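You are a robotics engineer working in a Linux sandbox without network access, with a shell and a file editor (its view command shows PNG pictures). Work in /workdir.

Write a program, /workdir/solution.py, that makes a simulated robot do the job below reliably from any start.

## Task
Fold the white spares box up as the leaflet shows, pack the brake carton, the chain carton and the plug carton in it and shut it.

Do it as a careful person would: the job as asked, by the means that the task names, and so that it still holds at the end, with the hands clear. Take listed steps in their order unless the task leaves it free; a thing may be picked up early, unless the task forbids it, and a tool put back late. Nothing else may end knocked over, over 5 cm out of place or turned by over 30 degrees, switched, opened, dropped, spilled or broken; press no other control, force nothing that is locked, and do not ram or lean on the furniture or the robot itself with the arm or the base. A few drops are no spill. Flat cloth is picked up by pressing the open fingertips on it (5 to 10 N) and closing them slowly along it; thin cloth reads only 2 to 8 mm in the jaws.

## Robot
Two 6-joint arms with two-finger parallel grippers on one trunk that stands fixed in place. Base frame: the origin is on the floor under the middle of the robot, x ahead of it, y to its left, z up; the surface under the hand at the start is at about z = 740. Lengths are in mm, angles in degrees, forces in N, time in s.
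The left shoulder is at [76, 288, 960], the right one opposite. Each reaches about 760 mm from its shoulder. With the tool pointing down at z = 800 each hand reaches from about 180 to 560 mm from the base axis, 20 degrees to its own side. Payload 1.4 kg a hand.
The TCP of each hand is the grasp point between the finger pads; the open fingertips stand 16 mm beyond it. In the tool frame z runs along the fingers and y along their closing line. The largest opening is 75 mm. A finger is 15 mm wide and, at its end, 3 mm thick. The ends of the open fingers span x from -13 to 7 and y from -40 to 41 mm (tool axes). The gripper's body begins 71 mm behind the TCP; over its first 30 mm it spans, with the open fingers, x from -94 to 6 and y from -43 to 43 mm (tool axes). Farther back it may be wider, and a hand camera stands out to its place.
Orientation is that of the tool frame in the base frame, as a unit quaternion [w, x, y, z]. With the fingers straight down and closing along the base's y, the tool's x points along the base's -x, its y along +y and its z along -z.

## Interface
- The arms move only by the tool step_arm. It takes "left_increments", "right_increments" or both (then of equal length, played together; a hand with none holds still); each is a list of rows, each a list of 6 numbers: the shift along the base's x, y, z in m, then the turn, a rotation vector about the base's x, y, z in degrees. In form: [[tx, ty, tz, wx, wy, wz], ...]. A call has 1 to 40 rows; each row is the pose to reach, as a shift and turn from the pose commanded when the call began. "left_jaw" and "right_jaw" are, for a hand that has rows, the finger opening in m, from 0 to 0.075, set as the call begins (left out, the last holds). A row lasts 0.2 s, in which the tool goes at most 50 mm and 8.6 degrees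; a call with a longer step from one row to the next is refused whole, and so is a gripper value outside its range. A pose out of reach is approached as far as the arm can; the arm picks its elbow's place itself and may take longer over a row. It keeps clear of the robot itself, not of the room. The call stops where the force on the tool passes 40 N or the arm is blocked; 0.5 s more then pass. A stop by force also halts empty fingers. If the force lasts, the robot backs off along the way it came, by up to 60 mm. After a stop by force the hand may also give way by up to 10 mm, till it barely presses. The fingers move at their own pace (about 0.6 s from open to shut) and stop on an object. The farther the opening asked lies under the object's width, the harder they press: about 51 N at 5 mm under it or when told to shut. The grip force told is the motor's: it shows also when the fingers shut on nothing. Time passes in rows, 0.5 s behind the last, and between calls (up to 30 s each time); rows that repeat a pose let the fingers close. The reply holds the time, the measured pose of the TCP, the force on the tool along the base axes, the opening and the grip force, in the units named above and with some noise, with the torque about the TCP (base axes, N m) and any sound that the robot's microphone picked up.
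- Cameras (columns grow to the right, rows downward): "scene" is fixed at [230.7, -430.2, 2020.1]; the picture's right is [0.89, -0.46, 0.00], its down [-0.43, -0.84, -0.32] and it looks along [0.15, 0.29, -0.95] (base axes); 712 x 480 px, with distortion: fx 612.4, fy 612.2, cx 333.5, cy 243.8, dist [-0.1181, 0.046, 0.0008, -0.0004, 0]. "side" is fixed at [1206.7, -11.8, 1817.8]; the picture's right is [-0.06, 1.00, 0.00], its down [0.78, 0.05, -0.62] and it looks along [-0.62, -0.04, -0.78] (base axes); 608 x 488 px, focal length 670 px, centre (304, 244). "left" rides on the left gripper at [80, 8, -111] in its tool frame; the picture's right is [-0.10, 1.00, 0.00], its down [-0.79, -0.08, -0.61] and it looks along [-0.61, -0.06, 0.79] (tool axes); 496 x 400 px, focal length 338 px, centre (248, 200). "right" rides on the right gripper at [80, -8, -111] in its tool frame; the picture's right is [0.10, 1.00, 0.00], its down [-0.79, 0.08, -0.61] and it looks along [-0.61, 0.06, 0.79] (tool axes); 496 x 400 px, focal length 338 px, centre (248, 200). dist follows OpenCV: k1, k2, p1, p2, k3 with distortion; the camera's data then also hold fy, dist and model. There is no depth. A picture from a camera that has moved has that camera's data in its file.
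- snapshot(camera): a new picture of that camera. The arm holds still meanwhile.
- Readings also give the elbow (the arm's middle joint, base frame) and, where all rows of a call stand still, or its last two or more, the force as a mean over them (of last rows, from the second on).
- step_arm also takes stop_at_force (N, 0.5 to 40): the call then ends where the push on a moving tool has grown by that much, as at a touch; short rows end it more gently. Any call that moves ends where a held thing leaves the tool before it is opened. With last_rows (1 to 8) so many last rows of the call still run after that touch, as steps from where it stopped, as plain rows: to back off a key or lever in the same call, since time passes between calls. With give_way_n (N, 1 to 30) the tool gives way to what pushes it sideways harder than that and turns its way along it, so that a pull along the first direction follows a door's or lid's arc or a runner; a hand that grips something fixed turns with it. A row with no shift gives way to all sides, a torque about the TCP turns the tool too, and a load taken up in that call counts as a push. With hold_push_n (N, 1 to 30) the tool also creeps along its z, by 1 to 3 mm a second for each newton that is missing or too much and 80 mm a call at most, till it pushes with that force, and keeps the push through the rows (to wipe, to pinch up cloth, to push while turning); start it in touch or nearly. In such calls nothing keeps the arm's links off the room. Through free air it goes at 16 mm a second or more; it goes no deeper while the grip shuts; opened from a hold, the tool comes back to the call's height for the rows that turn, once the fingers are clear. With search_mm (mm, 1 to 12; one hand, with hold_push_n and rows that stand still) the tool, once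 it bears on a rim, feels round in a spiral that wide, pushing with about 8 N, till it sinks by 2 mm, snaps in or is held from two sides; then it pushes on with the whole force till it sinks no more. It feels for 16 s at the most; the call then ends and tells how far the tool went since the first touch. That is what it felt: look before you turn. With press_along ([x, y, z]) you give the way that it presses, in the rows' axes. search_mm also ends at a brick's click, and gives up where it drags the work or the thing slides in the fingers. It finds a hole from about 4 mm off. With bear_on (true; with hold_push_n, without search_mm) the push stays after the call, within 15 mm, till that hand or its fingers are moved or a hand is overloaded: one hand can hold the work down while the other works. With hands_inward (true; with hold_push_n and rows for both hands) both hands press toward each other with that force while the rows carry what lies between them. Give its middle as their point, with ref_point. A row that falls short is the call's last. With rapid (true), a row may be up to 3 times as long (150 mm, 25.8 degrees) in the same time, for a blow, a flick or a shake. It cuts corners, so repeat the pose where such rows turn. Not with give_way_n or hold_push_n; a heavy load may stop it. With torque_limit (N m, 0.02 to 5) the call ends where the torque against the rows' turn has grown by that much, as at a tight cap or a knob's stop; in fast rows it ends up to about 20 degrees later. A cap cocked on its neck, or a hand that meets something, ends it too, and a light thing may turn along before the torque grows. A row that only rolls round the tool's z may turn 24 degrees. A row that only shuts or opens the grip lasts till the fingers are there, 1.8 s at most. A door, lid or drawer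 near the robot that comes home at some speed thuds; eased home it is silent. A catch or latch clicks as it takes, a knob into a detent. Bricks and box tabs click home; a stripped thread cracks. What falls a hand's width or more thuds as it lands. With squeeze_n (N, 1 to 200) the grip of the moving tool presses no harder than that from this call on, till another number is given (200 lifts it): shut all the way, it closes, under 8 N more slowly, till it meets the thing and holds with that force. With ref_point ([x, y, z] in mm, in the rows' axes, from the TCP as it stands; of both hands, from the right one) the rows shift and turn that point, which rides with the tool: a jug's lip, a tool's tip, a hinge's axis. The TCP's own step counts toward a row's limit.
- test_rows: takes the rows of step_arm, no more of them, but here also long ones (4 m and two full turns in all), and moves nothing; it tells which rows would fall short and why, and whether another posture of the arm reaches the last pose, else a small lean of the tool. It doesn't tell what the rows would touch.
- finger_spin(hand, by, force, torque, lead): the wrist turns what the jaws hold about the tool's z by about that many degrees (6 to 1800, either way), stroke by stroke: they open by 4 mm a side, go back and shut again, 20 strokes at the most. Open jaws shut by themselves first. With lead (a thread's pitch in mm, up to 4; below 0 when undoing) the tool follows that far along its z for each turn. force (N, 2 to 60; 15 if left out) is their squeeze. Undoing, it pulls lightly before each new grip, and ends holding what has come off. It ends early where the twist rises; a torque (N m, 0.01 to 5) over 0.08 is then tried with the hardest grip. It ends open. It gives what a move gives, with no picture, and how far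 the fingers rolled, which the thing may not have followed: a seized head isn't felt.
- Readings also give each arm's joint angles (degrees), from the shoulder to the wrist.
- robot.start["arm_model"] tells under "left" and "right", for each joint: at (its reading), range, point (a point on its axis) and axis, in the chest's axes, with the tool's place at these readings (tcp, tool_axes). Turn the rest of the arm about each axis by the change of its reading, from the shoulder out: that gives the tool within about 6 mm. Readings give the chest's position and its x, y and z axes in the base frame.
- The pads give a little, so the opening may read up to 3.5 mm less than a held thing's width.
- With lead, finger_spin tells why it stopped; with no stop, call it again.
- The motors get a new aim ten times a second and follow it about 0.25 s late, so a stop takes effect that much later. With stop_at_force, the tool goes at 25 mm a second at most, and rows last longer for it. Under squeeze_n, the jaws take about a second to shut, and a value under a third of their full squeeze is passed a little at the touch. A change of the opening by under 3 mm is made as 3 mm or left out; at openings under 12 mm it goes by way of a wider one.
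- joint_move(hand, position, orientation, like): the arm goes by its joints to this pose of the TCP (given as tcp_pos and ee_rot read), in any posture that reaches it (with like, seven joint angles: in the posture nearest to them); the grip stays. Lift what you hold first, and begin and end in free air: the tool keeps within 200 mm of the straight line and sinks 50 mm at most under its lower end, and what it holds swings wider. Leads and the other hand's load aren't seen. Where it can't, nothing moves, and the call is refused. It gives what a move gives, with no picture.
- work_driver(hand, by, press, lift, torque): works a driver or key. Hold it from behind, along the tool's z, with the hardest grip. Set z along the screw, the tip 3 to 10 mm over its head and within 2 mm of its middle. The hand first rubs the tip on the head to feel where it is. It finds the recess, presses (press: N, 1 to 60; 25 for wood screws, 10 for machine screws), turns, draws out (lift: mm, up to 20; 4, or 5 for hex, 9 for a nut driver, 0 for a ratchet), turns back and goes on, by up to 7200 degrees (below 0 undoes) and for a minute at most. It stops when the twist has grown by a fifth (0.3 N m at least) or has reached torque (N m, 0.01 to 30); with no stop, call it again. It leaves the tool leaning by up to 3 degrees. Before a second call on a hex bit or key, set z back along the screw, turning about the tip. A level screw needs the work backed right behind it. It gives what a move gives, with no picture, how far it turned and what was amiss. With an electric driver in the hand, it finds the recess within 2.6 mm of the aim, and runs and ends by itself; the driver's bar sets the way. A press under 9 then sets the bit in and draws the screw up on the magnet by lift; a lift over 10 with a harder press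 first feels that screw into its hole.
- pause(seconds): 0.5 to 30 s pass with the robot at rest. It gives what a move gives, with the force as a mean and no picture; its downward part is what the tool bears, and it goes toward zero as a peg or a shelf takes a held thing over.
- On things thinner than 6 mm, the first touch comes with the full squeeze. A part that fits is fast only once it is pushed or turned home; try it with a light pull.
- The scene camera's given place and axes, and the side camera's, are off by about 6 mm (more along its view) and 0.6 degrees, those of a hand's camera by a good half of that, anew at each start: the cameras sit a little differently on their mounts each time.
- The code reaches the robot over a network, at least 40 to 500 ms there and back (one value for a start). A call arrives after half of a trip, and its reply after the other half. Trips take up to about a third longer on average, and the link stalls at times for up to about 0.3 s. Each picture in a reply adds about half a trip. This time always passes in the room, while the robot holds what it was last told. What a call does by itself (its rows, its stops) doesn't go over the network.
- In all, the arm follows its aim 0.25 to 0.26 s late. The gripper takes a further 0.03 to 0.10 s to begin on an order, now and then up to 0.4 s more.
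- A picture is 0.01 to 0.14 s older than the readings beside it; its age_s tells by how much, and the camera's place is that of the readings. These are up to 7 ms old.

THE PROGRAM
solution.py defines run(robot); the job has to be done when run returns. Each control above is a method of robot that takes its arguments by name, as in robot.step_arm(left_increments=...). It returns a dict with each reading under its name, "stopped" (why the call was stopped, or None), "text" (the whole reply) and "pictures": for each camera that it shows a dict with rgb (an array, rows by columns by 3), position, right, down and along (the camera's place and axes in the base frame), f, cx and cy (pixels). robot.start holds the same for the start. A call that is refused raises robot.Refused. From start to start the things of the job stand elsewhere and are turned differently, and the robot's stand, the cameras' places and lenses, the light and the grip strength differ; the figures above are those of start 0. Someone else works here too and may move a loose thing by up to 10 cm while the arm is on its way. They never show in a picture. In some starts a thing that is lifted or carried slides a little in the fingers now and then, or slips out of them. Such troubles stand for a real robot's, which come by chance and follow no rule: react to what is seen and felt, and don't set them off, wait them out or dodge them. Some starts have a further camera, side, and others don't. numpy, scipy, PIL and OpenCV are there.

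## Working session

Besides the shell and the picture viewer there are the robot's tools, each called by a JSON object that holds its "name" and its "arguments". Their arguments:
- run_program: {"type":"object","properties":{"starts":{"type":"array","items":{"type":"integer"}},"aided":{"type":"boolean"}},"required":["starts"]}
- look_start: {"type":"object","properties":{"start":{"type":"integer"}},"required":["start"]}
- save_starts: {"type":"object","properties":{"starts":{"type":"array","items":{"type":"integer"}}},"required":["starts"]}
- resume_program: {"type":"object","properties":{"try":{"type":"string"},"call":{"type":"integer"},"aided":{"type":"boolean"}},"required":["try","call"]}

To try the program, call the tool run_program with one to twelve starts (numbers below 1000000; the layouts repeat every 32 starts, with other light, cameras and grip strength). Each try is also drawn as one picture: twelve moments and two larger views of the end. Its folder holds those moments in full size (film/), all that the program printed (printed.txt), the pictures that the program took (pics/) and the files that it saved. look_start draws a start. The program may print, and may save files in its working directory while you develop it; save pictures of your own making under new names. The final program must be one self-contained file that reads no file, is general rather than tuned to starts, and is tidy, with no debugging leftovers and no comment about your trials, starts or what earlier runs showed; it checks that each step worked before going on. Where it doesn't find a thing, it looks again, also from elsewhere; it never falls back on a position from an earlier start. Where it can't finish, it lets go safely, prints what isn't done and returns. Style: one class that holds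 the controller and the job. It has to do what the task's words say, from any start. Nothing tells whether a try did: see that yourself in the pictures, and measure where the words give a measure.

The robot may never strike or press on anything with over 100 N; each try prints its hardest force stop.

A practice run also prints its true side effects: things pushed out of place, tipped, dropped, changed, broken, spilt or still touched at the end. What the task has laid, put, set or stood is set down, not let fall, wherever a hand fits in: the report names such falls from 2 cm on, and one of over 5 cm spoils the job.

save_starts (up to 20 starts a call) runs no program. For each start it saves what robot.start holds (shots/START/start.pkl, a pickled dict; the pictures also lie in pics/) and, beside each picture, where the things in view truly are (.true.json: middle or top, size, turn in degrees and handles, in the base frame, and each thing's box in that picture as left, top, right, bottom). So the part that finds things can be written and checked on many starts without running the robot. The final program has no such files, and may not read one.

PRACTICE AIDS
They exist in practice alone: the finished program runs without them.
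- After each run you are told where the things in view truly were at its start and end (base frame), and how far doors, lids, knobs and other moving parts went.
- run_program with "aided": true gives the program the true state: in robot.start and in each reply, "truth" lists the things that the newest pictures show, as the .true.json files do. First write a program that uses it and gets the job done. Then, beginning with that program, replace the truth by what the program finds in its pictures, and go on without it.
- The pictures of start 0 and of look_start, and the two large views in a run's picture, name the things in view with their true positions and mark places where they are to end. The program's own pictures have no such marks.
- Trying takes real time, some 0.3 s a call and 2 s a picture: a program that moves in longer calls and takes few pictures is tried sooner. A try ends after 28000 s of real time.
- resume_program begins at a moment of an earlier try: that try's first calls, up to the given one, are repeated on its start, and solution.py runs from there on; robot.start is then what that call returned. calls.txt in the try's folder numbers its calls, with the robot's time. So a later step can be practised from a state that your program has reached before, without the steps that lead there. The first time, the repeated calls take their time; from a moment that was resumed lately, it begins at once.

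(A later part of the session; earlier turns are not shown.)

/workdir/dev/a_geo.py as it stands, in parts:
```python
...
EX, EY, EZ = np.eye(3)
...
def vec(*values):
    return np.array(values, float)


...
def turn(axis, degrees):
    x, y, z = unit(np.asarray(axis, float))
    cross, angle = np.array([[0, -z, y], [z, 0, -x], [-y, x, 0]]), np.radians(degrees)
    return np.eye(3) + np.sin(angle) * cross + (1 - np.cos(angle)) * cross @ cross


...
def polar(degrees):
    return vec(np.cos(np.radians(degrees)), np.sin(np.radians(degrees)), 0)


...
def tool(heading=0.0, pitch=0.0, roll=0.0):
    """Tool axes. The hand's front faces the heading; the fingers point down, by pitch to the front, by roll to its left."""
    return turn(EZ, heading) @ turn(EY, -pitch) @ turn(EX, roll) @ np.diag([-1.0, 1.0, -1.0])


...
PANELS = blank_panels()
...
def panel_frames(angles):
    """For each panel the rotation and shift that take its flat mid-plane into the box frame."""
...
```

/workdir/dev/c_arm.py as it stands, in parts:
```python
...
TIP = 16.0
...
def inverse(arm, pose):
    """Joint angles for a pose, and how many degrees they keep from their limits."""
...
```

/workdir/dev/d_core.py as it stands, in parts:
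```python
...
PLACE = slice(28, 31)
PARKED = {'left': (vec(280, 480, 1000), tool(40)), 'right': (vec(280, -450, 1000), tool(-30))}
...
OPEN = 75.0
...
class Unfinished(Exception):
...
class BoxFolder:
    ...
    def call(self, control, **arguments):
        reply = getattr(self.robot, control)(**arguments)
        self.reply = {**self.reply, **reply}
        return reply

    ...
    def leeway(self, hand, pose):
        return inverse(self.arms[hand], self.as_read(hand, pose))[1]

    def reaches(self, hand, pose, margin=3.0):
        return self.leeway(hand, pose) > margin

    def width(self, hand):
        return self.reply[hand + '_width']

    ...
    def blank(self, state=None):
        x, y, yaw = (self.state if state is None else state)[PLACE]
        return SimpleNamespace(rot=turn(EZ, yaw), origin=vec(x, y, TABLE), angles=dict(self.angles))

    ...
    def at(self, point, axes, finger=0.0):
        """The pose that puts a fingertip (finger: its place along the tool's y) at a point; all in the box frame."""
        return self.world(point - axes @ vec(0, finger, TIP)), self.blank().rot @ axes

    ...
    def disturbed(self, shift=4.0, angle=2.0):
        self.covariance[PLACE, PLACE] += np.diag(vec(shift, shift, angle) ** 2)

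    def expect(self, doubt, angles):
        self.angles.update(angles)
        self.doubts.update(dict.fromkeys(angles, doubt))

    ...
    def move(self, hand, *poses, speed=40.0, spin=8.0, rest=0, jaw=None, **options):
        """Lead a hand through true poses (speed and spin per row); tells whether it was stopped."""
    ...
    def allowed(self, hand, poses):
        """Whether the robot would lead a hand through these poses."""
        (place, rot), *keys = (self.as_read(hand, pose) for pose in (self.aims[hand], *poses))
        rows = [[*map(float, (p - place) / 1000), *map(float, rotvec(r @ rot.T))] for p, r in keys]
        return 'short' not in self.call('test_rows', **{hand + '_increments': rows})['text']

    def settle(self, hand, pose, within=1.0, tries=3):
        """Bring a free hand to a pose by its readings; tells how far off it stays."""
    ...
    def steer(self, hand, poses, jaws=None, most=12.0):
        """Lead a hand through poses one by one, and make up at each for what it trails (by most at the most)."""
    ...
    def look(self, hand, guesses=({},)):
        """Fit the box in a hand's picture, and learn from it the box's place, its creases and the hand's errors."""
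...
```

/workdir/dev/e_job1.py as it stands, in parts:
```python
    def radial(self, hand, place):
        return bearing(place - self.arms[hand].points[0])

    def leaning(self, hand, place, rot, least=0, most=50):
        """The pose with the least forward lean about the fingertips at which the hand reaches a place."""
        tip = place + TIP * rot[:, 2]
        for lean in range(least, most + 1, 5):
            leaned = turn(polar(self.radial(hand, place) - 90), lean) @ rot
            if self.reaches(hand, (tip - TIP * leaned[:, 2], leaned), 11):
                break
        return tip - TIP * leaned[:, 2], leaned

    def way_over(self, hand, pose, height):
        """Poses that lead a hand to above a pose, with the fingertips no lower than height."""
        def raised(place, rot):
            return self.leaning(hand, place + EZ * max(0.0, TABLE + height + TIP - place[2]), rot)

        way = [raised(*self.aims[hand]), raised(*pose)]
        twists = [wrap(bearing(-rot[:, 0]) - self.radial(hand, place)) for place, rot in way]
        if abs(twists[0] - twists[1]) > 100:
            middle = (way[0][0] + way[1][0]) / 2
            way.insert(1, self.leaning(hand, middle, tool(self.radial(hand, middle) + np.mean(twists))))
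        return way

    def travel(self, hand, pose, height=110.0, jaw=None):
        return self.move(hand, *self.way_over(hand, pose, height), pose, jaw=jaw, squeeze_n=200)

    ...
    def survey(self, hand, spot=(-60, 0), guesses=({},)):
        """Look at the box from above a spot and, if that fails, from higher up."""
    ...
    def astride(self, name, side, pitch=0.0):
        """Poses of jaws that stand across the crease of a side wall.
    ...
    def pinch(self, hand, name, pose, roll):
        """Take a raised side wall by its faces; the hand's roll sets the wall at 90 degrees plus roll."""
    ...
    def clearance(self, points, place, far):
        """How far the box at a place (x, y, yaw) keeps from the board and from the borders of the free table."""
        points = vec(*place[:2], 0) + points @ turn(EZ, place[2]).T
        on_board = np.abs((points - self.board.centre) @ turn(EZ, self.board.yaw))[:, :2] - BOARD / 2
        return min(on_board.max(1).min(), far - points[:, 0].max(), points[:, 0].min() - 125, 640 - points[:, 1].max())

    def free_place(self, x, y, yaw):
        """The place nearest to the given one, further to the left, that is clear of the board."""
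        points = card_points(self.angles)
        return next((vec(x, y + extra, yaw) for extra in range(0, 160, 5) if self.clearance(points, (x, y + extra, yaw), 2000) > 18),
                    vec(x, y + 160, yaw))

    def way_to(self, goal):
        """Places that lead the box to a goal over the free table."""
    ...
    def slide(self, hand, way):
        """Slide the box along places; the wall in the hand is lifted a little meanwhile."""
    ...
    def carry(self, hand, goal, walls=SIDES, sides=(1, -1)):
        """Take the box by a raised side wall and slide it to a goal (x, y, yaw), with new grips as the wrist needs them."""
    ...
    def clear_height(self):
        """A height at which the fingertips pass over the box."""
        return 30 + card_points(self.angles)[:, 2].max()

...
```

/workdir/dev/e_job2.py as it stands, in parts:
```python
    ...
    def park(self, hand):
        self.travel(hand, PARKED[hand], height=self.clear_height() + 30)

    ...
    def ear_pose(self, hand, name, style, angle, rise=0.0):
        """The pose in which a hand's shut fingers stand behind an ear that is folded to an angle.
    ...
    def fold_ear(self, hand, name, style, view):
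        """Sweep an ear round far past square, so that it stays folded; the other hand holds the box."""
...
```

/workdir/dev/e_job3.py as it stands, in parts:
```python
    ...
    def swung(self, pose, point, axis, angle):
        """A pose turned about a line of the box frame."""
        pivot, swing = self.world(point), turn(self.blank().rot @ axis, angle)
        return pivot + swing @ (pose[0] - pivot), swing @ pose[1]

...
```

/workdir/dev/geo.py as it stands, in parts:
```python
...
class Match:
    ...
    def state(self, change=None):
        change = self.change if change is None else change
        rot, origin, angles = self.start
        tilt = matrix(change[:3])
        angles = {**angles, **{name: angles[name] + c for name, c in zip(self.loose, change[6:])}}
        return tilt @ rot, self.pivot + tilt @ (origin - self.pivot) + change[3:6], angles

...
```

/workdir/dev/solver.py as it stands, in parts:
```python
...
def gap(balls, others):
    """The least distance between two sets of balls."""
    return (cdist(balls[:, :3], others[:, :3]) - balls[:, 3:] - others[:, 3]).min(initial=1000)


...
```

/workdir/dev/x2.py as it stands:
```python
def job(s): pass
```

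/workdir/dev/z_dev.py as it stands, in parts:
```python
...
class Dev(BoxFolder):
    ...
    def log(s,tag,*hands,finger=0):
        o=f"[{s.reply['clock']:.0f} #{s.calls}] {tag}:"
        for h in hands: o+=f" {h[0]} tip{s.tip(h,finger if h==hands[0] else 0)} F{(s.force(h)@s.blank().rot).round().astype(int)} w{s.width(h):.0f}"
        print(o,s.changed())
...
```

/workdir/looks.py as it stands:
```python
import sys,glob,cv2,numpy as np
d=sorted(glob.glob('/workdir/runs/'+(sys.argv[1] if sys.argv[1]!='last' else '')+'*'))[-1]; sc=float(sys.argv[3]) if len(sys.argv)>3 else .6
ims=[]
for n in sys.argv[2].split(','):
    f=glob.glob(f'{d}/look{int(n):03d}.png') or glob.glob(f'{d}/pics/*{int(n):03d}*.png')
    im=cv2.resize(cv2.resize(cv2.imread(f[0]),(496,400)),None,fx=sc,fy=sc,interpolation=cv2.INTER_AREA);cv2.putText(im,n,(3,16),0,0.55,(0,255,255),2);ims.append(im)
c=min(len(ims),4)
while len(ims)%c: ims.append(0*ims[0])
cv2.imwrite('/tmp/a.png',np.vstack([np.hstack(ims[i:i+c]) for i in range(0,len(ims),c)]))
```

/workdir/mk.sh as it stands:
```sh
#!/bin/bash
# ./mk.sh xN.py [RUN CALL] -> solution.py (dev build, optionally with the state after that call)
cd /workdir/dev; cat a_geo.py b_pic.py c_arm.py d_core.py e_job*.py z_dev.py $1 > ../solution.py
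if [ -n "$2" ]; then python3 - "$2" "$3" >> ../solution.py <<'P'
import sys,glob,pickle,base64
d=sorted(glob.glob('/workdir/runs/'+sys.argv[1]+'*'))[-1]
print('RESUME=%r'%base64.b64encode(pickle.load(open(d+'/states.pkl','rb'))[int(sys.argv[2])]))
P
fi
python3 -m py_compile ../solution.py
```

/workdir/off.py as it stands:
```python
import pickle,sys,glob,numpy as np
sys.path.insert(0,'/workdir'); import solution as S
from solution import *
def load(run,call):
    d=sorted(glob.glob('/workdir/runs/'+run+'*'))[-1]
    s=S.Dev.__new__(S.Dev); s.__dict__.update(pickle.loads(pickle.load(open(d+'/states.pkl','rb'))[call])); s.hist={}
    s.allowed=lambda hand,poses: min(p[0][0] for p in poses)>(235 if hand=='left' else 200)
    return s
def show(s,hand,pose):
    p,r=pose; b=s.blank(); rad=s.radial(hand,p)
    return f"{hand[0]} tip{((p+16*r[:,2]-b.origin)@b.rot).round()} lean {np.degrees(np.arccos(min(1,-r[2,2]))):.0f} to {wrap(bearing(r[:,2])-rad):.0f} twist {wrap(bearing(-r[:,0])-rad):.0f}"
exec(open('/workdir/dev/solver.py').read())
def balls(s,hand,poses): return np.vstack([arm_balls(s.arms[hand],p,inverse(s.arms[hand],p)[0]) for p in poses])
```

```bash
cd /workdir && python3 - <<'P'
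p='dev/e_job1.py'; s=open(p).read()
i=s.index("        tip = place + TIP * rot[:, 2]\n        for lean in"); j=s.index("    def way_over")
s=s[:i]+'''        tip, poses = place + TIP * rot[:, 2], []
        for lean in range(least, most + 1, 5):
            leaned = turn(polar(self.radial(hand, place) - 90), lean) @ rot
            poses.append((tip - TIP * leaned[:, 2], leaned))
        return max(poses, key=lambda pose: min(self.leeway(hand, pose), 11))

'''+s[j:]
open(p,'w').write(s)
P
./mk.sh x2.py; cat > /tmp/t.py <<'E'
from off import *
import itertools
s=load('069',282); L='left'; R='right'; s.state[:28]=0
def mg(h,p): return inverse(s.arms[h],p)[1]
def hold(x,pitch): return s.at(vec(x,-73.3,12),tool(0,pitch))
for place in ((380,174,-25),(430,174,-25),(450,180,-35),(410,170,-10),(440,170,-10),(440,170,0),(410,185,30)):
  s.state[PLACE]=place; h=hold(-50,20); H=balls(s,R,[h]); print(place,'hold %.0f'%mg(R,h),end=' ')
  for pitch in (20,35):
    p0=s.astride('left side',1,pitch)(0,20,0)
    P=[s.swung(p0,(0,76.5,3),EX,-a) for a in (0,30,60,75,88)]
    print(' |',' '.join(f"{mg(L,p):.0f}" for p in P),'x%.0f'%min(p[0][0] for p in P),end='')
  P=[s.ear_pose(L,'left back ear',(1,(-25,100),0,-20),a) for a in (-38,20,90,120,146)]
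  print(' ear',' '.join(f"{mg(L,p):.0f}/g{gap(balls(s,L,[p]),H):.0f}" for p in P),'x%.0f'%min(p[0][0] for p in P))
P=[s.ear_pose(L,'right back ear',(-1,(-90,90),15,-25),a) for a in (-38,20,90,120,146)]
print(' ear',' '.join(f"{mg(L,p):.0f}/g{gap(balls(s,L,[p]),H):.0f}" for p in P),'x%.0f'%min(p[0][0] for p in P))
E
python3 /tmp/t.py
```

```text
(380, 174, -25) hold 30  | 3 12 25 9 -8 x290 | 6 8 26 21 7 x289 ear 7/g40 27/g57 32/g62 29/g37 25/g20 x302
(430, 174, -25) hold 22  | 14 25 19 0 -19 x340 | 15 20 30 15 -1 x339 ear 19/g42 42/g59 43/g62 44/g37 39/g21 x352
(450, 180, -35) hold -10  | 17 38 3 -25 -43 x368 | 13 29 19 -2 -33 x366 ear 34/g61 39/g71 38/g77 39/g55 42/g39 x400
(410, 170, -10) hold 41  | 9 11 24 24 8 x314 | -3 12 18 27 22 x313 ear 4/g34 23/g66 36/g70 33/g29 30/g12 x298
(440, 170, -10) hold 34  | 12 19 31 21 4 x344 | 0 19 26 32 19 x343 ear 11/g36 31/g67 44/g70 41/g30 39/g13 x328
(440, 170, 0) hold 39  | -2 14 18 27 20 x344 | -13 12 15 20 29 x344 ear 6/g47 23/g72 39/g74 40/g32 37/g9 x305
(410, 185, 30) hold 42  | -37 -23 -23 -26 -20 x274 | -42 -29 -14 -23 -23 x275 ear -4/g80 0/g74 23/g74 27/g29 30/g-11 x239
 ear 23/g126 30/g132 31/g128 32/g75 31/g39 x413
```

```bash
cd /workdir && cat > dev/e_job4.py <<'E'

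    # ------------------------------------------------------------ the right hand holds the box by its front wall

    def front_grip(self, out=0.0):
        axes = tool(0, 20)
        return self.at(vec(-45, -73.3, 14) - out * axes[:, 2], axes)

    def hold(self):
        self.travel('right', self.front_grip(60), height=90, jaw=36)
        self.settle('right', self.front_grip(55), within=1.5)
        self.move('right', self.front_grip(), speed=12)
        self.move('right', rest=1, jaw=0, squeeze_n=200)
        self.disturbed(3, 2)
        self.log('held', 'right')
        if not 5 < self.width('right') < 13:
            raise Unfinished('the front wall is not in the hand')

    def let_go(self):
        self.move('right', rest=1, jaw=36)
        self.move('right', self.front_grip(70), speed=20)
        self.disturbed(3, 2)
        self.travel('right', PARKED['right'], height=100)

    def shift(self, *place):
        self.slide('right', self.way_to(self.free_place(*place)))
        self.disturbed(5, 2)

    def fold_back_ears(self):
        for name, place, style, view in (('right back ear', (410, 185, 30), (-1, (-90, 90), 15, -25), (60, 120)),
                                         ('left back ear', (440, 175, -28), (1, (-25, 100), 0, -20), (-80, 120))):
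            self.shift(*place)
            self.fold_ear('left', name, style, view)
            self.park('left')

    def raise_back(self):
        """Take the box by its left wall and stand it on its back, so that the table bends the back wall up."""
        pose = self.astride('left side', 1, 28)
        self.survey('left', (-80, 40))
        if self.pinch('left', 'left side', pose, 0):
            place, rot = self.aims['left'] = self.pose('left')
            way = [self.swung((place + 2 * EZ, rot), (0, 76.5, 3), EX, -angle) for angle in range(0, 93, 4)]
            while len(way) > 1 and not (self.reaches('left', way[-1]) and self.allowed('left', way)):
                way.pop()
            self.move('left', *way, spin=5)
            self.call('pause', seconds=5)
            self.log(f'tipped {4 * len(way) - 4}', 'left')
            self.move('left', *way[::-1], (place, rot), spin=5)
            self.log('back', 'left')
            self.expect(15, {'back': 50})
        self.move('left', rest=1, jaw=40)
        self.move('left', pose(0, 110), jaw=40)
        self.disturbed(6, 3)
        self.survey('left', (-120, 40), ({}, {'back': 25}))

    # ------------------------------------------------------------ the wings and the flap

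    def on_panel(self, name, point, axes, out=0.0, **angles):
        """The pose that puts the fingertips at a point of a panel, or out from it; point and axes are those of the flat blank."""
        rot, shift = panel_frames({**self.angles, **angles})[name]
        return self.at(rot @ (vec(*point) - out * axes[:, 2]) + shift, rot @ axes)

    def wing_grip(self, name, angle, out=0.0):
        """The pose of the left hand when it pinches the corner of a wing."""
        sign = PANELS[name][2][0]
        return self.on_panel(name, (sign * 123, 229, 0), turn(EX, -90) @ tool(0, 35 if sign < 0 else 0), out, **{name: angle})

    def crease_wing(self, name):
        """Pinch a wing and turn it past square."""
        self.travel('left', self.wing_grip(name, 0, 90), height=self.clear_height(), jaw=OPEN)
        self.look('left')
        start = self.angles[name]
        self.move('left', self.wing_grip(name, start, 50), jaw=36)
        self.settle('left', self.wing_grip(name, start, 50), within=1.5)
        self.move('left', self.wing_grip(name, start), speed=12)
        self.move('left', rest=1, jaw=0, squeeze_n=200)
        self.log('wing held', 'left')
        self.move('left', *(self.wing_grip(name, angle) for angle in np.linspace(start, 125, 10)))
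        self.call('pause', seconds=4)
        self.log('wing over', 'left')
        self.move('left', *(self.wing_grip(name, angle) for angle in np.linspace(125, 75, 5)))
        self.move('left', rest=1, jaw=24)
        self.move('left', self.wing_grip(name, 75, 100), speed=20)
        self.expect(12, {name: 72})
        self.expect(6, {'back': self.angles['back']})
        self.log('wing creased')

    def hem_wing(self, name):
        """With one finger behind the lid, push a wing on with the other and squeeze it nearly flat."""
        def astride(x, height, jaw, out=0.0):
            return self.on_panel('lid', (sign * x, 229, height - jaw / 2), turn(EX, -90) @ tool(0, 30 if sign < 0 else 0), out)

        sign = PANELS[name][2][0]
        self.move('left', astride(124, 22, 36, 90), jaw=OPEN)
        self.look('left')
        self.move('left', astride(124, 22, 36, 50), jaw=36)
        self.settle('left', astride(124, 22, 36, 50), within=1.5)
        self.move('left', astride(124, 22, 36), speed=12)
        self.log('hem start', 'left')
        steps = ((105, 22, 34), (90, 23, 30), (75, 25, 28), (62, 24, 27), (54, 13, 15))
        self.steer('left', [astride(*step) for step in steps], [step[2] for step in steps], most=8)
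        self.call('pause', seconds=4)
        self.log('hemmed', 'left')
        self.move('left', astride(60, 26, 36), astride(110, 26, 40), speed=12, jaw=40)
        self.move('left', astride(110, 26, 40, 100), speed=20)
        self.expect(10, {name: 93})
        self.log('hem done')

    def crease_flap(self):
        def grip(angle, back, out=0.0):
            return self.on_panel('flap', (0, 286, 0), turn(EX, -90) @ tool(0), out, flap=angle, back=back)

        self.move('left', grip(0, self.angles['back'], 70), jaw=OPEN)
        self.look('left')
        back = self.angles['back']
        self.move('left', grip(0, back, 40), jaw=36)
        self.settle('left', grip(0, back, 40), within=1.5)
        self.move('left', grip(0, back), speed=12)
        self.move('left', rest=1, jaw=0, squeeze_n=200)
        self.log('flap held', 'left')
        way = [grip(*step) for step in np.linspace((0, back), (108, 36), 10)]
        self.move('left', *way)
        self.call('pause', seconds=4)
        self.log('flap over', 'left')
        self.move('left', grip(85, 42), grip(62, back))
        self.move('left', rest=1, jaw=30)
        self.move('left', grip(62, back, 50), speed=20)
        self.expect(12, {'flap': 60})
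        self.log('flap creased')
E
python3 - <<'P'
p='/workdir/dev/e_job1.py'; s=open(p).read()
s=s.replace("""        points = vec(*place[:2], 0) + points @ turn(EZ, place[2]).T
""","""        points = vec(*place[:2], 0) + points[points[:, 2] < 45] @ turn(EZ, place[2]).T
""")
open(p,'w').write(s)
P
cat > dev/x2.py <<'E'
def job(s):
    s.verbose=True
    s.park('right'); s.survey('left')
    s.carry('left', s.free_place(400,170,-15), ['left side'])
    s.park('left'); s.hold()
    s.fold_back_ears()
    s.shift(420,170,-15); s.let_go()
    s.raise_back(); s.log('raised'); s.call('snapshot',camera='side')
E
./mk.sh x2.py 069 282
```

```text
(no output)
```

{"name": "resume_program", "arguments": {"try": "069_start4", "call": 282, "aided": true}}

```text
start 4: the program ran to its end; ended at 587 s after 76 calls; force stops 0; side effects: none; picture: runs/070_start4/film.png
truly, at the start (base frame, mm): white spares box middle [410.0, 186.0, 741.0], turned -98.0 degrees; brake carton middle [234.0, -101.0, 762.0], turned -72.0 degrees; white spares box inside top [412.0, 186.0, 743.0], turned -98.0 degrees; chain carton middle [316.0, -80.0, 761.0], turned -82.0 degrees; plug carton middle [399.0, -60.0, 763.0], turned -73.0 degrees; spares board middle [311.0, -82.0, 746.0], turned -76.0 degrees; white spares box front wall middle [310.0, 201.0, 741.0], turned to -0.0 degrees (shut 90.0, open 0.0); white spares box right front ear middle [291.0, 82.0, 741.0], turned to -0.0 degrees (shut 90.0, open 0.0); white spares box wall top middle [283.0, 205.0, 741.0], turned to -0.0 degrees (shut 90.0, open 0.0); white spares box inner wall middle [257.0, 208.0, 741.0], turned to -0.0 degrees (shut 90.0, open 0.0); white spares box right side middle [393.0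, 67.0, 741.0], turned to 0.0 degrees (shut 90.0, open 0.0); white spares box left front ear middle [326.0, 320.0, 741.0], turned to -0.0 degrees (shut 90.0, open 0.0); white spares box left side middle [427.0, 305.0, 741.0], turned to 0.0 degrees (shut 90.0, open 0.0); white spares box back wall middle [510.0, 171.0, 741.0], turned to -0.0 degrees (shut 90.0, open 0.0); white spares box right back ear middle [492.0, 52.0, 741.0], turned to 0.0 degrees (shut 90.0, open 0.0); white spares box left back ear middle [527.0, 291.0, 741.0], turned to 0.0 degrees (shut 90.0, open 0.0)
truly, at the end (base frame, mm): white spares box middle [420.0, 164.0, 741.0], turned -14.0 degrees; brake carton middle [234.0, -101.0, 762.0], turned -72.0 degrees; white spares box inside top [421.0, 166.0, 743.0], turned -14.0 degrees; chain carton middle [316.0, -81.0, 761.0], turned -82.0 degrees; plug carton middle [399.0, -60.0, 763.0], turned -73.0 degrees; white spares box left lid wing middle [357.0, 364.0, 811.0], turned to 0.4 degrees (shut 90.0, open 0.0); white spares box left side middle [327.0, 188.0, 766.0], turned to 90.6 degrees (shut 90.0, open 0.0); white spares box left back ear middle [372.0, 254.0, 765.0], turned to 86.3 degrees (shut 90.0, open 0.0); white spares box lid middle [464.0, 334.0, 810.0], turned to -0.2 degrees (shut 90.0, open 0.0); white spares box wall top middle [402.0, 93.0, 790.0], turned to 80.9 degrees (shut 90.0, open 0.0); white spares box lid flap middle [482.0, 407.0, 861.0], turned to -0.0 degrees (shut 90.0, open 0.0); white spares box back wall middle [444.0, 258.0, 755.0], turned to 34.8 degrees (shut 90.0, open 0.0); white spares box inner wall middle [403.0, 97.0, 767.0], turned to 98.1 degrees (shut 90.0, open 0.0); white spares box front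 wall middle [402.0, 90.0, 766.0], turned to 89.5 degrees (shut 90.0, open 0.0); white spares box right back ear middle [507.0, 221.0, 766.0], turned to 83.6 degrees (shut 90.0, open 0.0); white spares box right side middle [515.0, 140.0, 766.0], turned to 88.7 degrees (shut 90.0, open 0.0)
truly, parts that move: white spares box front wall turns from 90 (shut) to 0 (open) degrees: -0 at the start, -0 to 90.5 on the way, 89.5 at the end; white spares box right front ear turns from 90 (shut) to 0 (open) degrees: -0 at the start, -0 to 89.6 on the way, 89.6 at the end; white spares box wall top turns from 90 (shut) to 0 (open) degrees: -0 at the start, -0 to 81.4 on the way, 80.9 at the end; white spares box inner wall turns from 90 (shut) to 0 (open) degrees: -0 at the start, -0 to 101.8 on the way, 98.1 at the end; white spares box right side turns from 90 (shut) to 0 (open) degrees: 0 at the start, 0 to 89.9 on the way, 88.7 at the end; white spares box left front ear turns from 90 (shut) to 0 (open) degrees: -0 at the start, -0 to -0 on the way, -0 at the end; white spares box left side turns from 90 (shut) to 0 (open) degrees: 0 at the start, 0 to 91.6 on the way, 90.6 at the end; white spares box back wall turns from 90 (shut) to 0 (open) degrees: -0 at the start, -1 to 81.3 on the way, 34.8 at the end
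   #285 look l FAILED (np.int64(124), np.float64(0.6))
   #287 look l 193/0.83 moved[-1.1 -3.7 -0.5] 
[457 #294] pinched: l tip[-96.2   0.6  25.4] F[2 0 2] w2 ls=92 box(385, 195, -38, 0)
[463 #298] carried [400. 170. -15.]: l tip[-89.9   1.1  26.5] F[1 0 1] w2  box(407, 163, -14, 0)
[466 #301] let go: 
   #302 look l 69/0.64 moved[11.8 -1.8  2.1] ls=83±3(92)
[478 #308] held: r tip[-42.8 -72.9  14. ] F[-1 -6  2] w8 wt=81 box(407, 164, -13, 0)
[482 #310] carried [410. 185.  30.]: r tip[-43.1 -72.   16.2] F[3 1 2] w8  box(405, 178, 30, 1)
   #312 look l 78/0.97 moved[-4.7  1.5 -0.8] ls=83±3(92)
[490 #314] ear start: l tip[133.5  93.   21.3] F[2 0 1] w0  box(405, 178, 30, 0)
[502 #317] ear over: l tip[58.  29.8 25.6] F[ 2 -1 -2] w0 r tip[-39.1 -76.5  14.9] F[-1 -1  0] w8 rbe=140 box(407, 176, 29, 0)
   #320 look l 79/0.89 moved[ 0.9 -1.2 -0.5] rbe=81±3(81) ls=83±3(92)
[508 #320] ear done: rbe=81 box(407, 177, 29, 0)
[516 #323] carried [440. 175. -28.]: r tip[-37.7 -74.2  15.9] F[0 0 1] w8  box(439, 168, -26, 1)
   #325 look l 126/0.88 moved[-0.2  1.5  1.1] ls=90±3(92)
[524 #328] ear start: l tip[-130.8   98.5   18.8] F[ 0 -1  2] w0  box(439, 169, -26, 0)
[536 #331] ear over: l tip[-64.2  42.8  25.9] F[ 2  2 -2] w0 r tip[-37.7 -75.9  15.1] F[-1 -2  0] w8 lbe=140 box(439, 167, -26, 0)
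   #334 look l 141/0.91 moved[-1.7 -2.6 -0.4] lbe=81±3(81)
[540 #334] ear done: lbe=81
[545 #337] carried [420. 170. -15.]: r tip[-37.2 -73.4  17.1] F[-1 -3  2] w8  box(420, 164, -14, 0)
   #342 look l 135/0.68 moved[-0.7 -0.   0.1] 
[564 #349] pinched: l tip[-96.8  -0.3  25.7] F[0 0 2] w2 iw=98 ls=90 box(421, 164, -14, 1)
[574 #352] tipped 84: l tip[-94.8  92.4  82.1] F[-2 -2  2] w2 rs=89 bw=81 rbe=89 lbe=89 lid=3 box(440, 230, -13, 84)
[579 #353] back: l tip[-96.8   1.2  25.8] F[-3  1  8] w2 bw=35 rbe=84 lbe=86 lid=-0 box(421, 164, -14, 0)
   #357 look l 192/0.78 moved[ 2.5 -1.3 -0.2] bw=35±3(35)
[586 #357] raised:  box(420, 164, -14, 0)
```

```bash
cd /workdir
cat > /tmp/t.py <<'E'
from off import *
import itertools
s=load('070',357); L='left'; R='right'; s.state[:28]=0
def mg(h,p): return inverse(s.arms[h],p)[1]
def hem(n,x,h,jaw,out=0):
    sign=PANELS[n][2][0]; return s.on_panel('lid',(sign*x,229,h-jaw/2),turn(EX,-90)@tool(0,30 if sign<0 else 0),out)
def flap(a,b,out=0): return s.on_panel('flap',(0,286,0),turn(EX,-90)@tool(0),out,flap=a,back=b)
def steps(b):
    for n in ('left wing','right wing'):
        yield n,lambda:[s.wing_grip(n,0,60)]+[s.wing_grip(n,a) for a in (0,40,80,125)]+[s.wing_grip(n,75,60)]
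        yield 'hem',lambda:[hem(n,124,22,36,60),hem(n,124,22,36),hem(n,54,13,15)]
    yield 'flap',lambda:[flap(0,b,40),flap(0,b),flap(50,b),flap(108,25)]
corners=np.array([(98,-78,0),(-98,-78,0)],float)
for back in (33,):
  for tag,f in steps(back):
    s.angles['back']=back; res=[]
    for x,yaw in itertools.product(range(280,470,20),range(-45,46,10)):
      for extra in (0,25):
        y=62+extra-(corners@turn(EZ,yaw).T)[:,1].min()
        s.state[PLACE]=x,y,yaw; P=f(); ms=[round(mg(L,p)) for p in P]; m=min(ms); near=min(p[0][0] for p in P)
        if m<-8 or near<230: continue
        h=s.front_grip(); mh=mg(R,h)
        if mh<3: continue
        g=gap(balls(s,L,P),balls(s,R,[h])); res.append((min(m,mh,g/2+5),x,round(y),yaw,ms,round(mh),round(g),round(near)))
    res.sort(reverse=True); print(tag,len(res)); [print('    %.0f'%r[0],r[1:]) for r in res[:4]]
E
python3 /tmp/t.py
```

```text
left wing 27
    9 (460, 173, 5, [20, 11, 9, 25, 9, 28], 30, 150, 272)
    9 (400, 148, -5, [16, 19, 12, 24, 9, 24], 48, 141, 256)
    9 (380, 173, -5, [9, 24, 14, 24, 9, 21], 45, 140, 236)
    9 (380, 148, -5, [14, 17, 9, 20, 11, 23], 50, 140, 236)
hem 31
    17 (460, 148, -5, [17, 28, 26], 38, 218, 321)
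    16 (460, 173, 5, [25, 16, 26], 30, 218, 276)
    15 (440, 173, 5, [22, 15, 23], 37, 218, 256)
    15 (440, 148, -5, [15, 28, 27], 45, 218, 301)
right wing 3
    1 (440, 186, 45, [32, 31, 26, 15, 1, 25], 15, 223, 333)
    -2 (420, 186, 45, [31, 29, 24, 13, -2, 23], 26, 223, 313)
    -6 (460, 182, 35, [19, 31, 31, 31, -6, 25], 15, 223, 398)
hem 47
    18 (440, 182, 35, [18, 31, 31], 27, 234, 361)
    18 (420, 182, 35, [18, 32, 28], 35, 234, 341)
    17 (400, 182, 35, [17, 32, 26], 42, 234, 321)
    16 (400, 211, 45, [22, 32, 16], 22, 234, 286)
flap 30
    17 (440, 182, 35, [17, 25, 24, 17], 27, 93, 268)
    15 (420, 182, 35, [15, 23, 20, 20], 35, 93, 248)
    14 (460, 182, 35, [19, 28, 29, 14], 15, 94, 288)
    11 (420, 207, 35, [11, 22, 23, 22], 23, 95, 248)
```

```bash
cd /workdir && python3 - <<'P'
p='/workdir/dev/e_job4.py'; s=open(p).read()
s=s.replace("""    def wing_grip(self, name, angle, out=0.0):""","""    def wing_grip(self, name, angle, out=0.0):""")
s=s.replace("""        sign = PANELS[name][2][0]
        return self.on_panel(name, (sign * 123, 229, 0), turn(EX, -90) @ tool(0, 35 if sign < 0 else 0), out, **{name: angle})
""","""        sign = PANELS[name][2][0]
        back = self.angles['back'] + (sign > 0) * np.interp(angle, (75, 120), (0, 22))
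        return self.on_panel(name, (sign * 123, 229, 0), turn(EX, -90) @ tool(0, 35 if sign < 0 else 0), out, back=back, **{name: angle})
""")
s=s.replace("np.linspace(start, 125, 10)","np.linspace(start, 122, 10)").replace("np.linspace(125, 75, 5)","np.linspace(122, 75, 5)")
s=s.replace("(108, 36), 10)","(108, 27), 10)").replace("grip(85, 42), grip(62, back)","grip(62, back)")
open(p,'w').write(s)
P
cat > dev/x2.py <<'E'
def job(s):
    s.verbose=True
    s.park('left'); s.hold()
    s.shift(430,160,0)
    s.crease_wing('left wing'); s.hem_wing('left wing'); s.call('snapshot',camera='side'); s.log('left')
    s.park('left'); s.shift(425,185,35)
    s.crease_wing('right wing'); s.hem_wing('right wing'); s.call('snapshot',camera='side'); s.log('right')
    s.crease_flap(); s.call('snapshot',camera='side'); s.log('flap')
E
./mk.sh x2.py 070 357
```

```text
(no output)
```

{"name": "resume_program", "arguments": {"try": "070_start4", "call": 357, "aided": true}}

```text
start 4: the program ran to its end; ended at 715 s after 76 calls; force stops 2, the hardest at 56 N; side effects: spares box front is still touched; spares box inner is still touched; picture: runs/071_start4/film.png
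truly, at the start (base frame, mm): white spares box middle [410.0, 186.0, 741.0], turned -98.0 degrees; brake carton middle [234.0, -101.0, 762.0], turned -72.0 degrees; white spares box inside top [412.0, 186.0, 743.0], turned -98.0 degrees; chain carton middle [316.0, -80.0, 761.0], turned -82.0 degrees; plug carton middle [399.0, -60.0, 763.0], turned -73.0 degrees; spares board middle [311.0, -82.0, 746.0], turned -76.0 degrees; white spares box front wall middle [310.0, 201.0, 741.0], turned to -0.0 degrees (shut 90.0, open 0.0); white spares box right front ear middle [291.0, 82.0, 741.0], turned to -0.0 degrees (shut 90.0, open 0.0); white spares box wall top middle [283.0, 205.0, 741.0], turned to -0.0 degrees (shut 90.0, open 0.0); white spares box inner wall middle [257.0, 208.0, 741.0], turned to -0.0 degrees (shut 90.0, open 0.0); white spares box right side middle [393.0, 67.0, 741.0], turned to 0.0 degrees (shut 90.0, open 0.0); white spares box left front ear middle [326.0, 320.0, 741.0], turned to -0.0 degrees (shut 90.0, open 0.0); white spares box left side middle [427.0, 305.0, 741.0], turned to 0.0 degrees (shut 90.0, open 0.0); white spares box back wall middle [510.0, 171.0, 741.0], turned to -0.0 degrees (shut 90.0, open 0.0); white spares box right back ear middle [492.0, 52.0, 741.0], turned to 0.0 degrees (shut 90.0, open 0.0); white spares box left back ear middle [527.0, 291.0, 741.0], turned to 0.0 degrees (shut 90.0, open 0.0)
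truly, at the end (base frame, mm): white spares box middle [414.0, 185.0, 743.0], turned 39.0 degrees; brake carton middle [234.0, -101.0, 762.0], turned -72.0 degrees; white spares box inside top [413.0, 186.0, 745.0], turned 39.0 degrees; chain carton middle [316.0, -81.0, 761.0], turned -82.0 degrees; plug carton middle [399.0, -60.0, 763.0], turned -73.0 degrees; white spares box left front ear middle [408.0, 86.0, 769.0], turned to 89.6 degrees (shut 90.0, open 0.0); white spares box inner wall middle [458.0, 130.0, 769.0], turned to 97.7 degrees (shut 90.0, open 0.0); white spares box front wall middle [462.0, 125.0, 768.0], turned to 89.6 degrees (shut 90.0, open 0.0); white spares box wall top middle [460.0, 128.0, 792.0], turned to 82.9 degrees (shut 90.0, open 0.0); white spares box left side middle [339.0, 125.0, 769.0], turned to 90.4 degrees (shut 90.0, open 0.0); white spares box lid flap middle [250.0, 390.0, 843.0], turned to -1.0 degrees (shut 90.0, open 0.0); white spares box right front ear middle [513.0, 170.0, 768.0], turned to 89.6 degrees (shut 90.0, open 0.0); white spares box lid middle [300.0, 327.0, 800.0], turned to -1.5 degrees (shut 90.0, open 0.0); white spares box right lid wing middle [381.0, 384.0, 815.0], turned to 68.5 degrees (shut 90.0, open 0.0); white spares box left back ear middle [313.0, 200.0, 768.0], turned to 85.5 degrees (shut 90.0, open 0.0); white spares box right side middle [489.0, 246.0, 766.0], turned to 88.9 degrees (shut 90.0, open 0.0)
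truly, parts that move: white spares box front wall turns from 90 (shut) to 0 (open) degrees: -0 at the start, -0 to 90.4 on the way, 89.6 at the end; white spares box right front ear turns from 90 (shut) to 0 (open) degrees: -0 at the start, -0 to 89.9 on the way, 89.6 at the end; white spares box wall top turns from 90 (shut) to 0 (open) degrees: -0 at the start, -0 to 83.1 on the way, 82.9 at the end; white spares box inner wall turns from 90 (shut) to 0 (open) degrees: -0 at the start, -0 to 99.2 on the way, 97.7 at the end; white spares box right side turns from 90 (shut) to 0 (open) degrees: 0 at the start, 0 to 89.9 on the way, 88.9 at the end; white spares box left front ear turns from 90 (shut) to 0 (open) degrees: -0 at the start, -0 to 89.6 on the way, 89.6 at the end; white spares box left side turns from 90 (shut) to 0 (open) degrees: 0 at the start, 0 to 91.6 on the way, 90.4 at the end; white spares box back wall turns from 90 (shut) to 0 (open) degrees: -0 at the start, -1 to 81.3 on the way, 30.1 at the end
are from after the stop) (han
[609 #372] wing held: l tip[-153.9  221.2   74.9] F[1 9 5] w0 bw=32 box(431, 154, 0, 0)
   #373 stopped in row 3 (left hand): the force on the tool passed its limit at 56 N (the readings are from after the stop) (han
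[615 #374] wing over: l tip[-159.6  220.3   67.7] F[-2  3  5] w0  box(430, 154, 0, 0)
[623 #377] wing creased: wt=83 iw=98 bw=34 lw=1 box(434, 153, -1, 1)
   #379 look l FAILED (np.int64(48), np.float64(0.53))
[630 #383] hem start: l tip[-125.   198.5   91. ] F[ 2  4 -1] w36  box(433, 153, 0, 1)
[631 #384] steer: l tip[-104.4  210.5   77.8] F[-2 -2 -1] w36 
[632 #385] steer: l tip[-89.9 205.6  82.4] F[-2 -1  1] w30 
[634 #386] steer: l tip[-74.8 205.9  86.4] F[-2 -3  1] w30  box(432, 153, 0, 1)
[635 #387] steer: l tip[-63.1 203.1  84.5] F[-2  2  1] w26  box(436, 149, -2, 1)
[636 #388] steer: l tip[-55.7 202.3  85.8] F[-4 -2  2] w14 bw=36 flap=-1 box(438, 148, -2, 1)
[640 #389] hemmed: l tip[-55.3 198.2  91.8] F[-4 -1  2] w14  box(438, 147, -2, 1)
[644 #391] hem done: bw=34 box(436, 149, -1, 1)
[644 #392] left: 
[652 #395] carried [425. 185.  35.]: r tip[-41.9 -67.   15.9] F[3 0 0] w8  box(418, 185, 38, 1)
   #397 look l FAILED None
[660 #402] wing held: l tip[124.4 202.9  86.3] F[-1  1  1] w2 rbe=85 lid=-5 rw=2 box(419, 185, 38, 1)
[669 #404] wing over: l tip[ 76.7 139.7 139.2] F[ 2  0 -1] w2 bw=52 rbe=86 lbe=88 lid=2 rw=120 box(421, 188, 36, 1)
[674 #407] wing creased: bw=34 rbe=84 lbe=86 lid=-1 rw=68 box(419, 186, 37, 1)
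   #409 look l 31/0.79 moved[2.1 3.9 1.4] lw=93±10(1) rw=68±3(68)
[681 #412] hem start: l tip[127.3 203.1  94.3] F[1 0 1] w36 
[682 #413] steer: l tip[106.  209.4  75.9] F[ 3  2 -2] w36 rw=74 box(419, 185, 38, 1)
[684 #414] steer: l tip[ 92.6 205.1  83.4] F[ 4  2 -2] w30 rw=88 box(417, 185, 39, 1)
[685 #415] steer: l tip[ 81.  204.5  84.7] F[ 5  2 -1] w30 bw=35 rw=94 box(416, 182, 40, 1)
[686 #416] steer: l tip[ 70.9 204.7  84.5] F[7 3 1] w27 rw=96 box(414, 180, 42, 1)
[687 #417] steer: l tip[ 63.3 204.4  86.5] F[9 3 0] w15 bw=34 rw=98 box(412, 178, 43, 1)
[692 #418] hemmed: l tip[ 59.8 199.8  92.8] F[4 1 0] w14 bw=30 box(409, 178, 44, 1)
[695 #420] hem done: rw=68 box(412, 185, 39, 1)
[695 #421] right: 
   #423 look l 133/0.89 moved[2.8 1.6 0.7] bw=35±6(30) lw=93±10(1) rw=74±3(68)
[702 #427] flap held: l tip[  0.6 249.5 121.9] F[-2  0  1] w0  box(413, 185, 39, 1)
[711 #429] flap over: l tip[ -0.3 233.3 101.1] F[-1  1  0] w0  box(414, 185, 39, 1)
[715 #432] flap creased: 
[715 #433] flap:
```

```bash
cd /workdir && head -16 runs/071*/printed.txt | cut -c1-220; ls runs/071*/ | tr '\n' ' '; python3 looks.py 071 367,379,397,409,423 0.7
```

```text
[596 #362] held: r tip[-44.7 -73.4  11. ] F[1 3 1] w8 iw=99 box(420, 163, -14, 0)
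[600 #365] carried [430. 160.   0.]: r tip[-43.6 -71.8  13.8] F[-2 -3  0] w8  box(432, 155, 0, 1)
   #367 look l 71/0.74 moved[ 2.4 -8.6 -2.8] 
   #371 stopped in row 5 (left hand): the force on the tool passed its limit at 54 N (the readings are from after the stop) (han
[609 #372] wing held: l tip[-153.9  221.2   74.9] F[1 9 5] w0 bw=32 box(431, 154, 0, 0)
   #373 stopped in row 3 (left hand): the force on the tool passed its limit at 56 N (the readings are from after the stop) (han
[615 #374] wing over: l tip[-159.6  220.3   67.7] F[-2  3  5] w0  box(430, 154, 0, 0)
[623 #377] wing creased: wt=83 iw=98 bw=34 lw=1 box(434, 153, -1, 1)
   #379 look l FAILED (np.int64(48), np.float64(0.53))
[630 #383] hem start: l tip[-125.   198.5   91. ] F[ 2  4 -1] w36  box(433, 153, 0, 1)
[631 #384] steer: l tip[-104.4  210.5   77.8] F[-2 -2 -1] w36 
[632 #385] steer: l tip[-89.9 205.6  82.4] F[-2 -1  1] w30 
[634 #386] steer: l tip[-74.8 205.9  86.4] F[-2 -3  1] w30  box(432, 153, 0, 1)
[635 #387] steer: l tip[-63.1 203.1  84.5] F[-2  2  1] w26  box(436, 149, -2, 1)
[636 #388] steer: l tip[-55.7 202.3  85.8] F[-4 -2  2] w14 bw=36 flap=-1 box(438, 148, -2, 1)
[640 #389] hemmed: l tip[-55.3 198.2  91.8] F[-4 -1  2] w14  box(438, 147, -2, 1)
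calls.txt film film.png look367.png look379.png look397.png look409.png look423.png pics printed.txt solution.py states.pkl view367.pkl view379.pkl view397.pkl view409.pkl view423.pkl 
```

View /tmp/a.png

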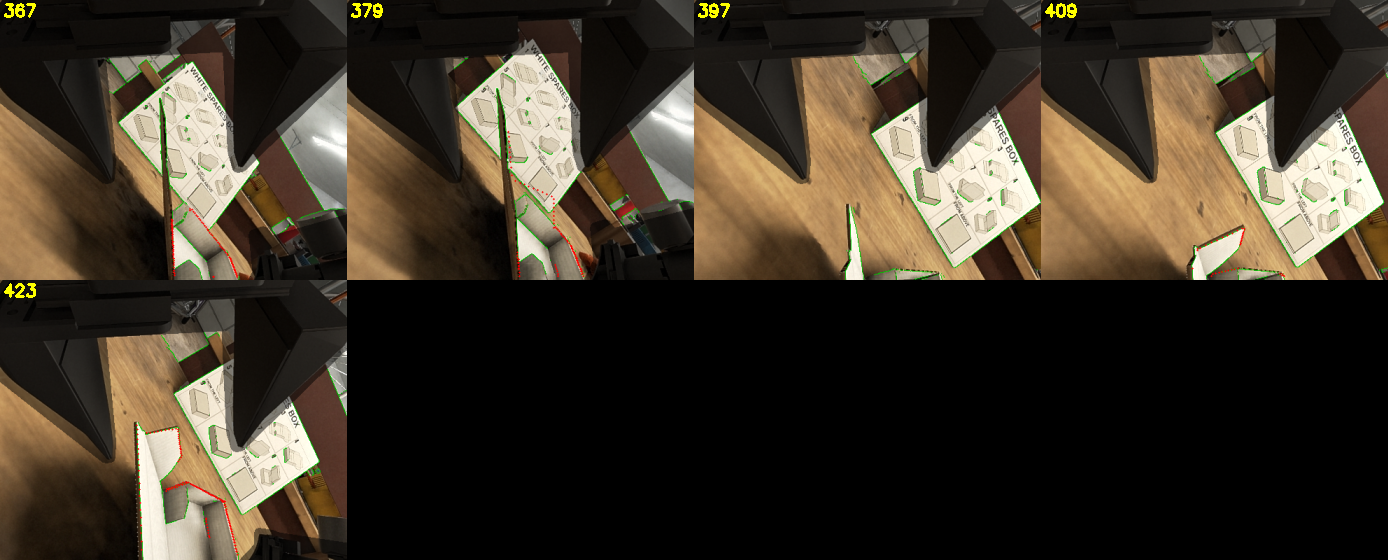

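View /workdir/runs/071_start4/film.png

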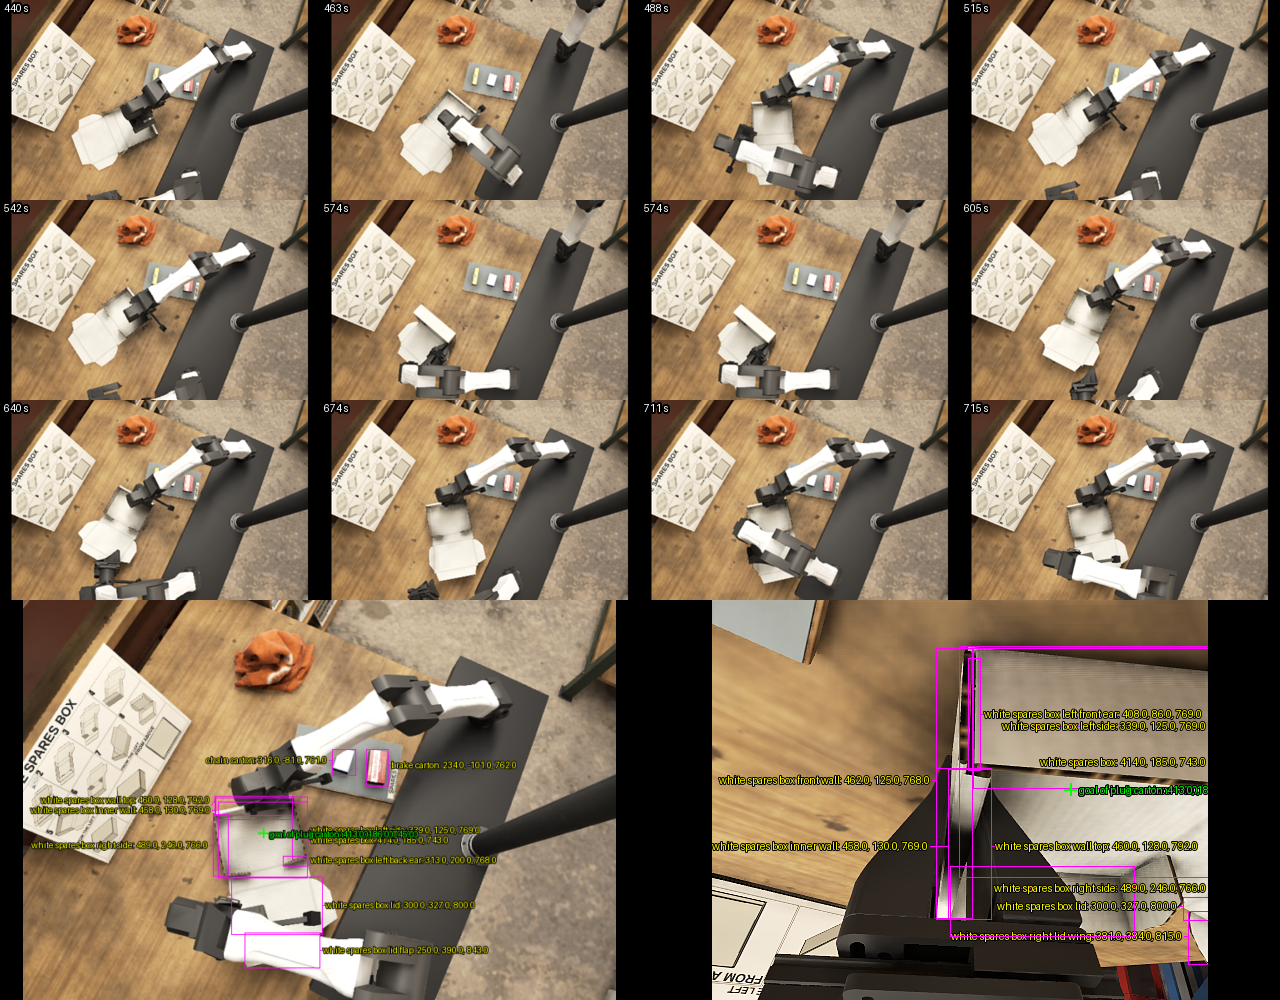

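```bash
cd /workdir
python3 - <<'P'
import json,numpy as np,cv2
j=json.load(open('start0/pics/000_side.json')); k=json.load(open('start0/pics/000_scene.json'))
print({a:b for a,b in j.items() if a in('position','f','cx','cy')})
def ray(j,u,v): 
    d=np.array(j['along'])+np.array(j['right'])*(u-j['cx'])/j['f']+np.array(j['down'])*(v-j['cy'])/j['f']; return np.array(j['position']),d
# front upper and lower edge of the plate in the side picture
for name,(u,v) in dict(top_l=(132,133),top_r=(548,137),low_r=(541,163),back_r=(535,66)).items():
    p,d=ray(j,u,v); print(name,[ (z,(p+d*(z-p[2])/d[2])[:2].round().tolist()) for z in (740,780,820,860,900)])
P
python3 - <<'P'
import cv2
a=cv2.imread('/workdir/start0/pics/000_scene.png'); cv2.imwrite('/tmp/a.png',a)
P
```

```text
{'position': [1206.7, -11.8, 1817.8], 'f': 670.4, 'cx': 304.0, 'cy': 244.0}
top_l [(740, [44.0, -487.0]), (780, [88.0, -470.0]), (820, [131.0, -452.0]), (860, [174.0, -434.0]), (900, [217.0, -417.0])]
top_r [(740, [0.0, 491.0]), (780, [45.0, 472.0]), (820, [90.0, 453.0]), (860, [135.0, 435.0]), (900, [179.0, 416.0])]
low_r [(740, [88.0, 460.0]), (780, [130.0, 443.0]), (820, [171.0, 425.0]), (860, [213.0, 408.0]), (900, [254.0, 390.0])]
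back_r [(740, [-270.0, 502.0]), (780, [-216.0, 483.0]), (820, [-161.0, 464.0]), (860, [-106.0, 445.0]), (900, [-51.0, 426.0])]
```

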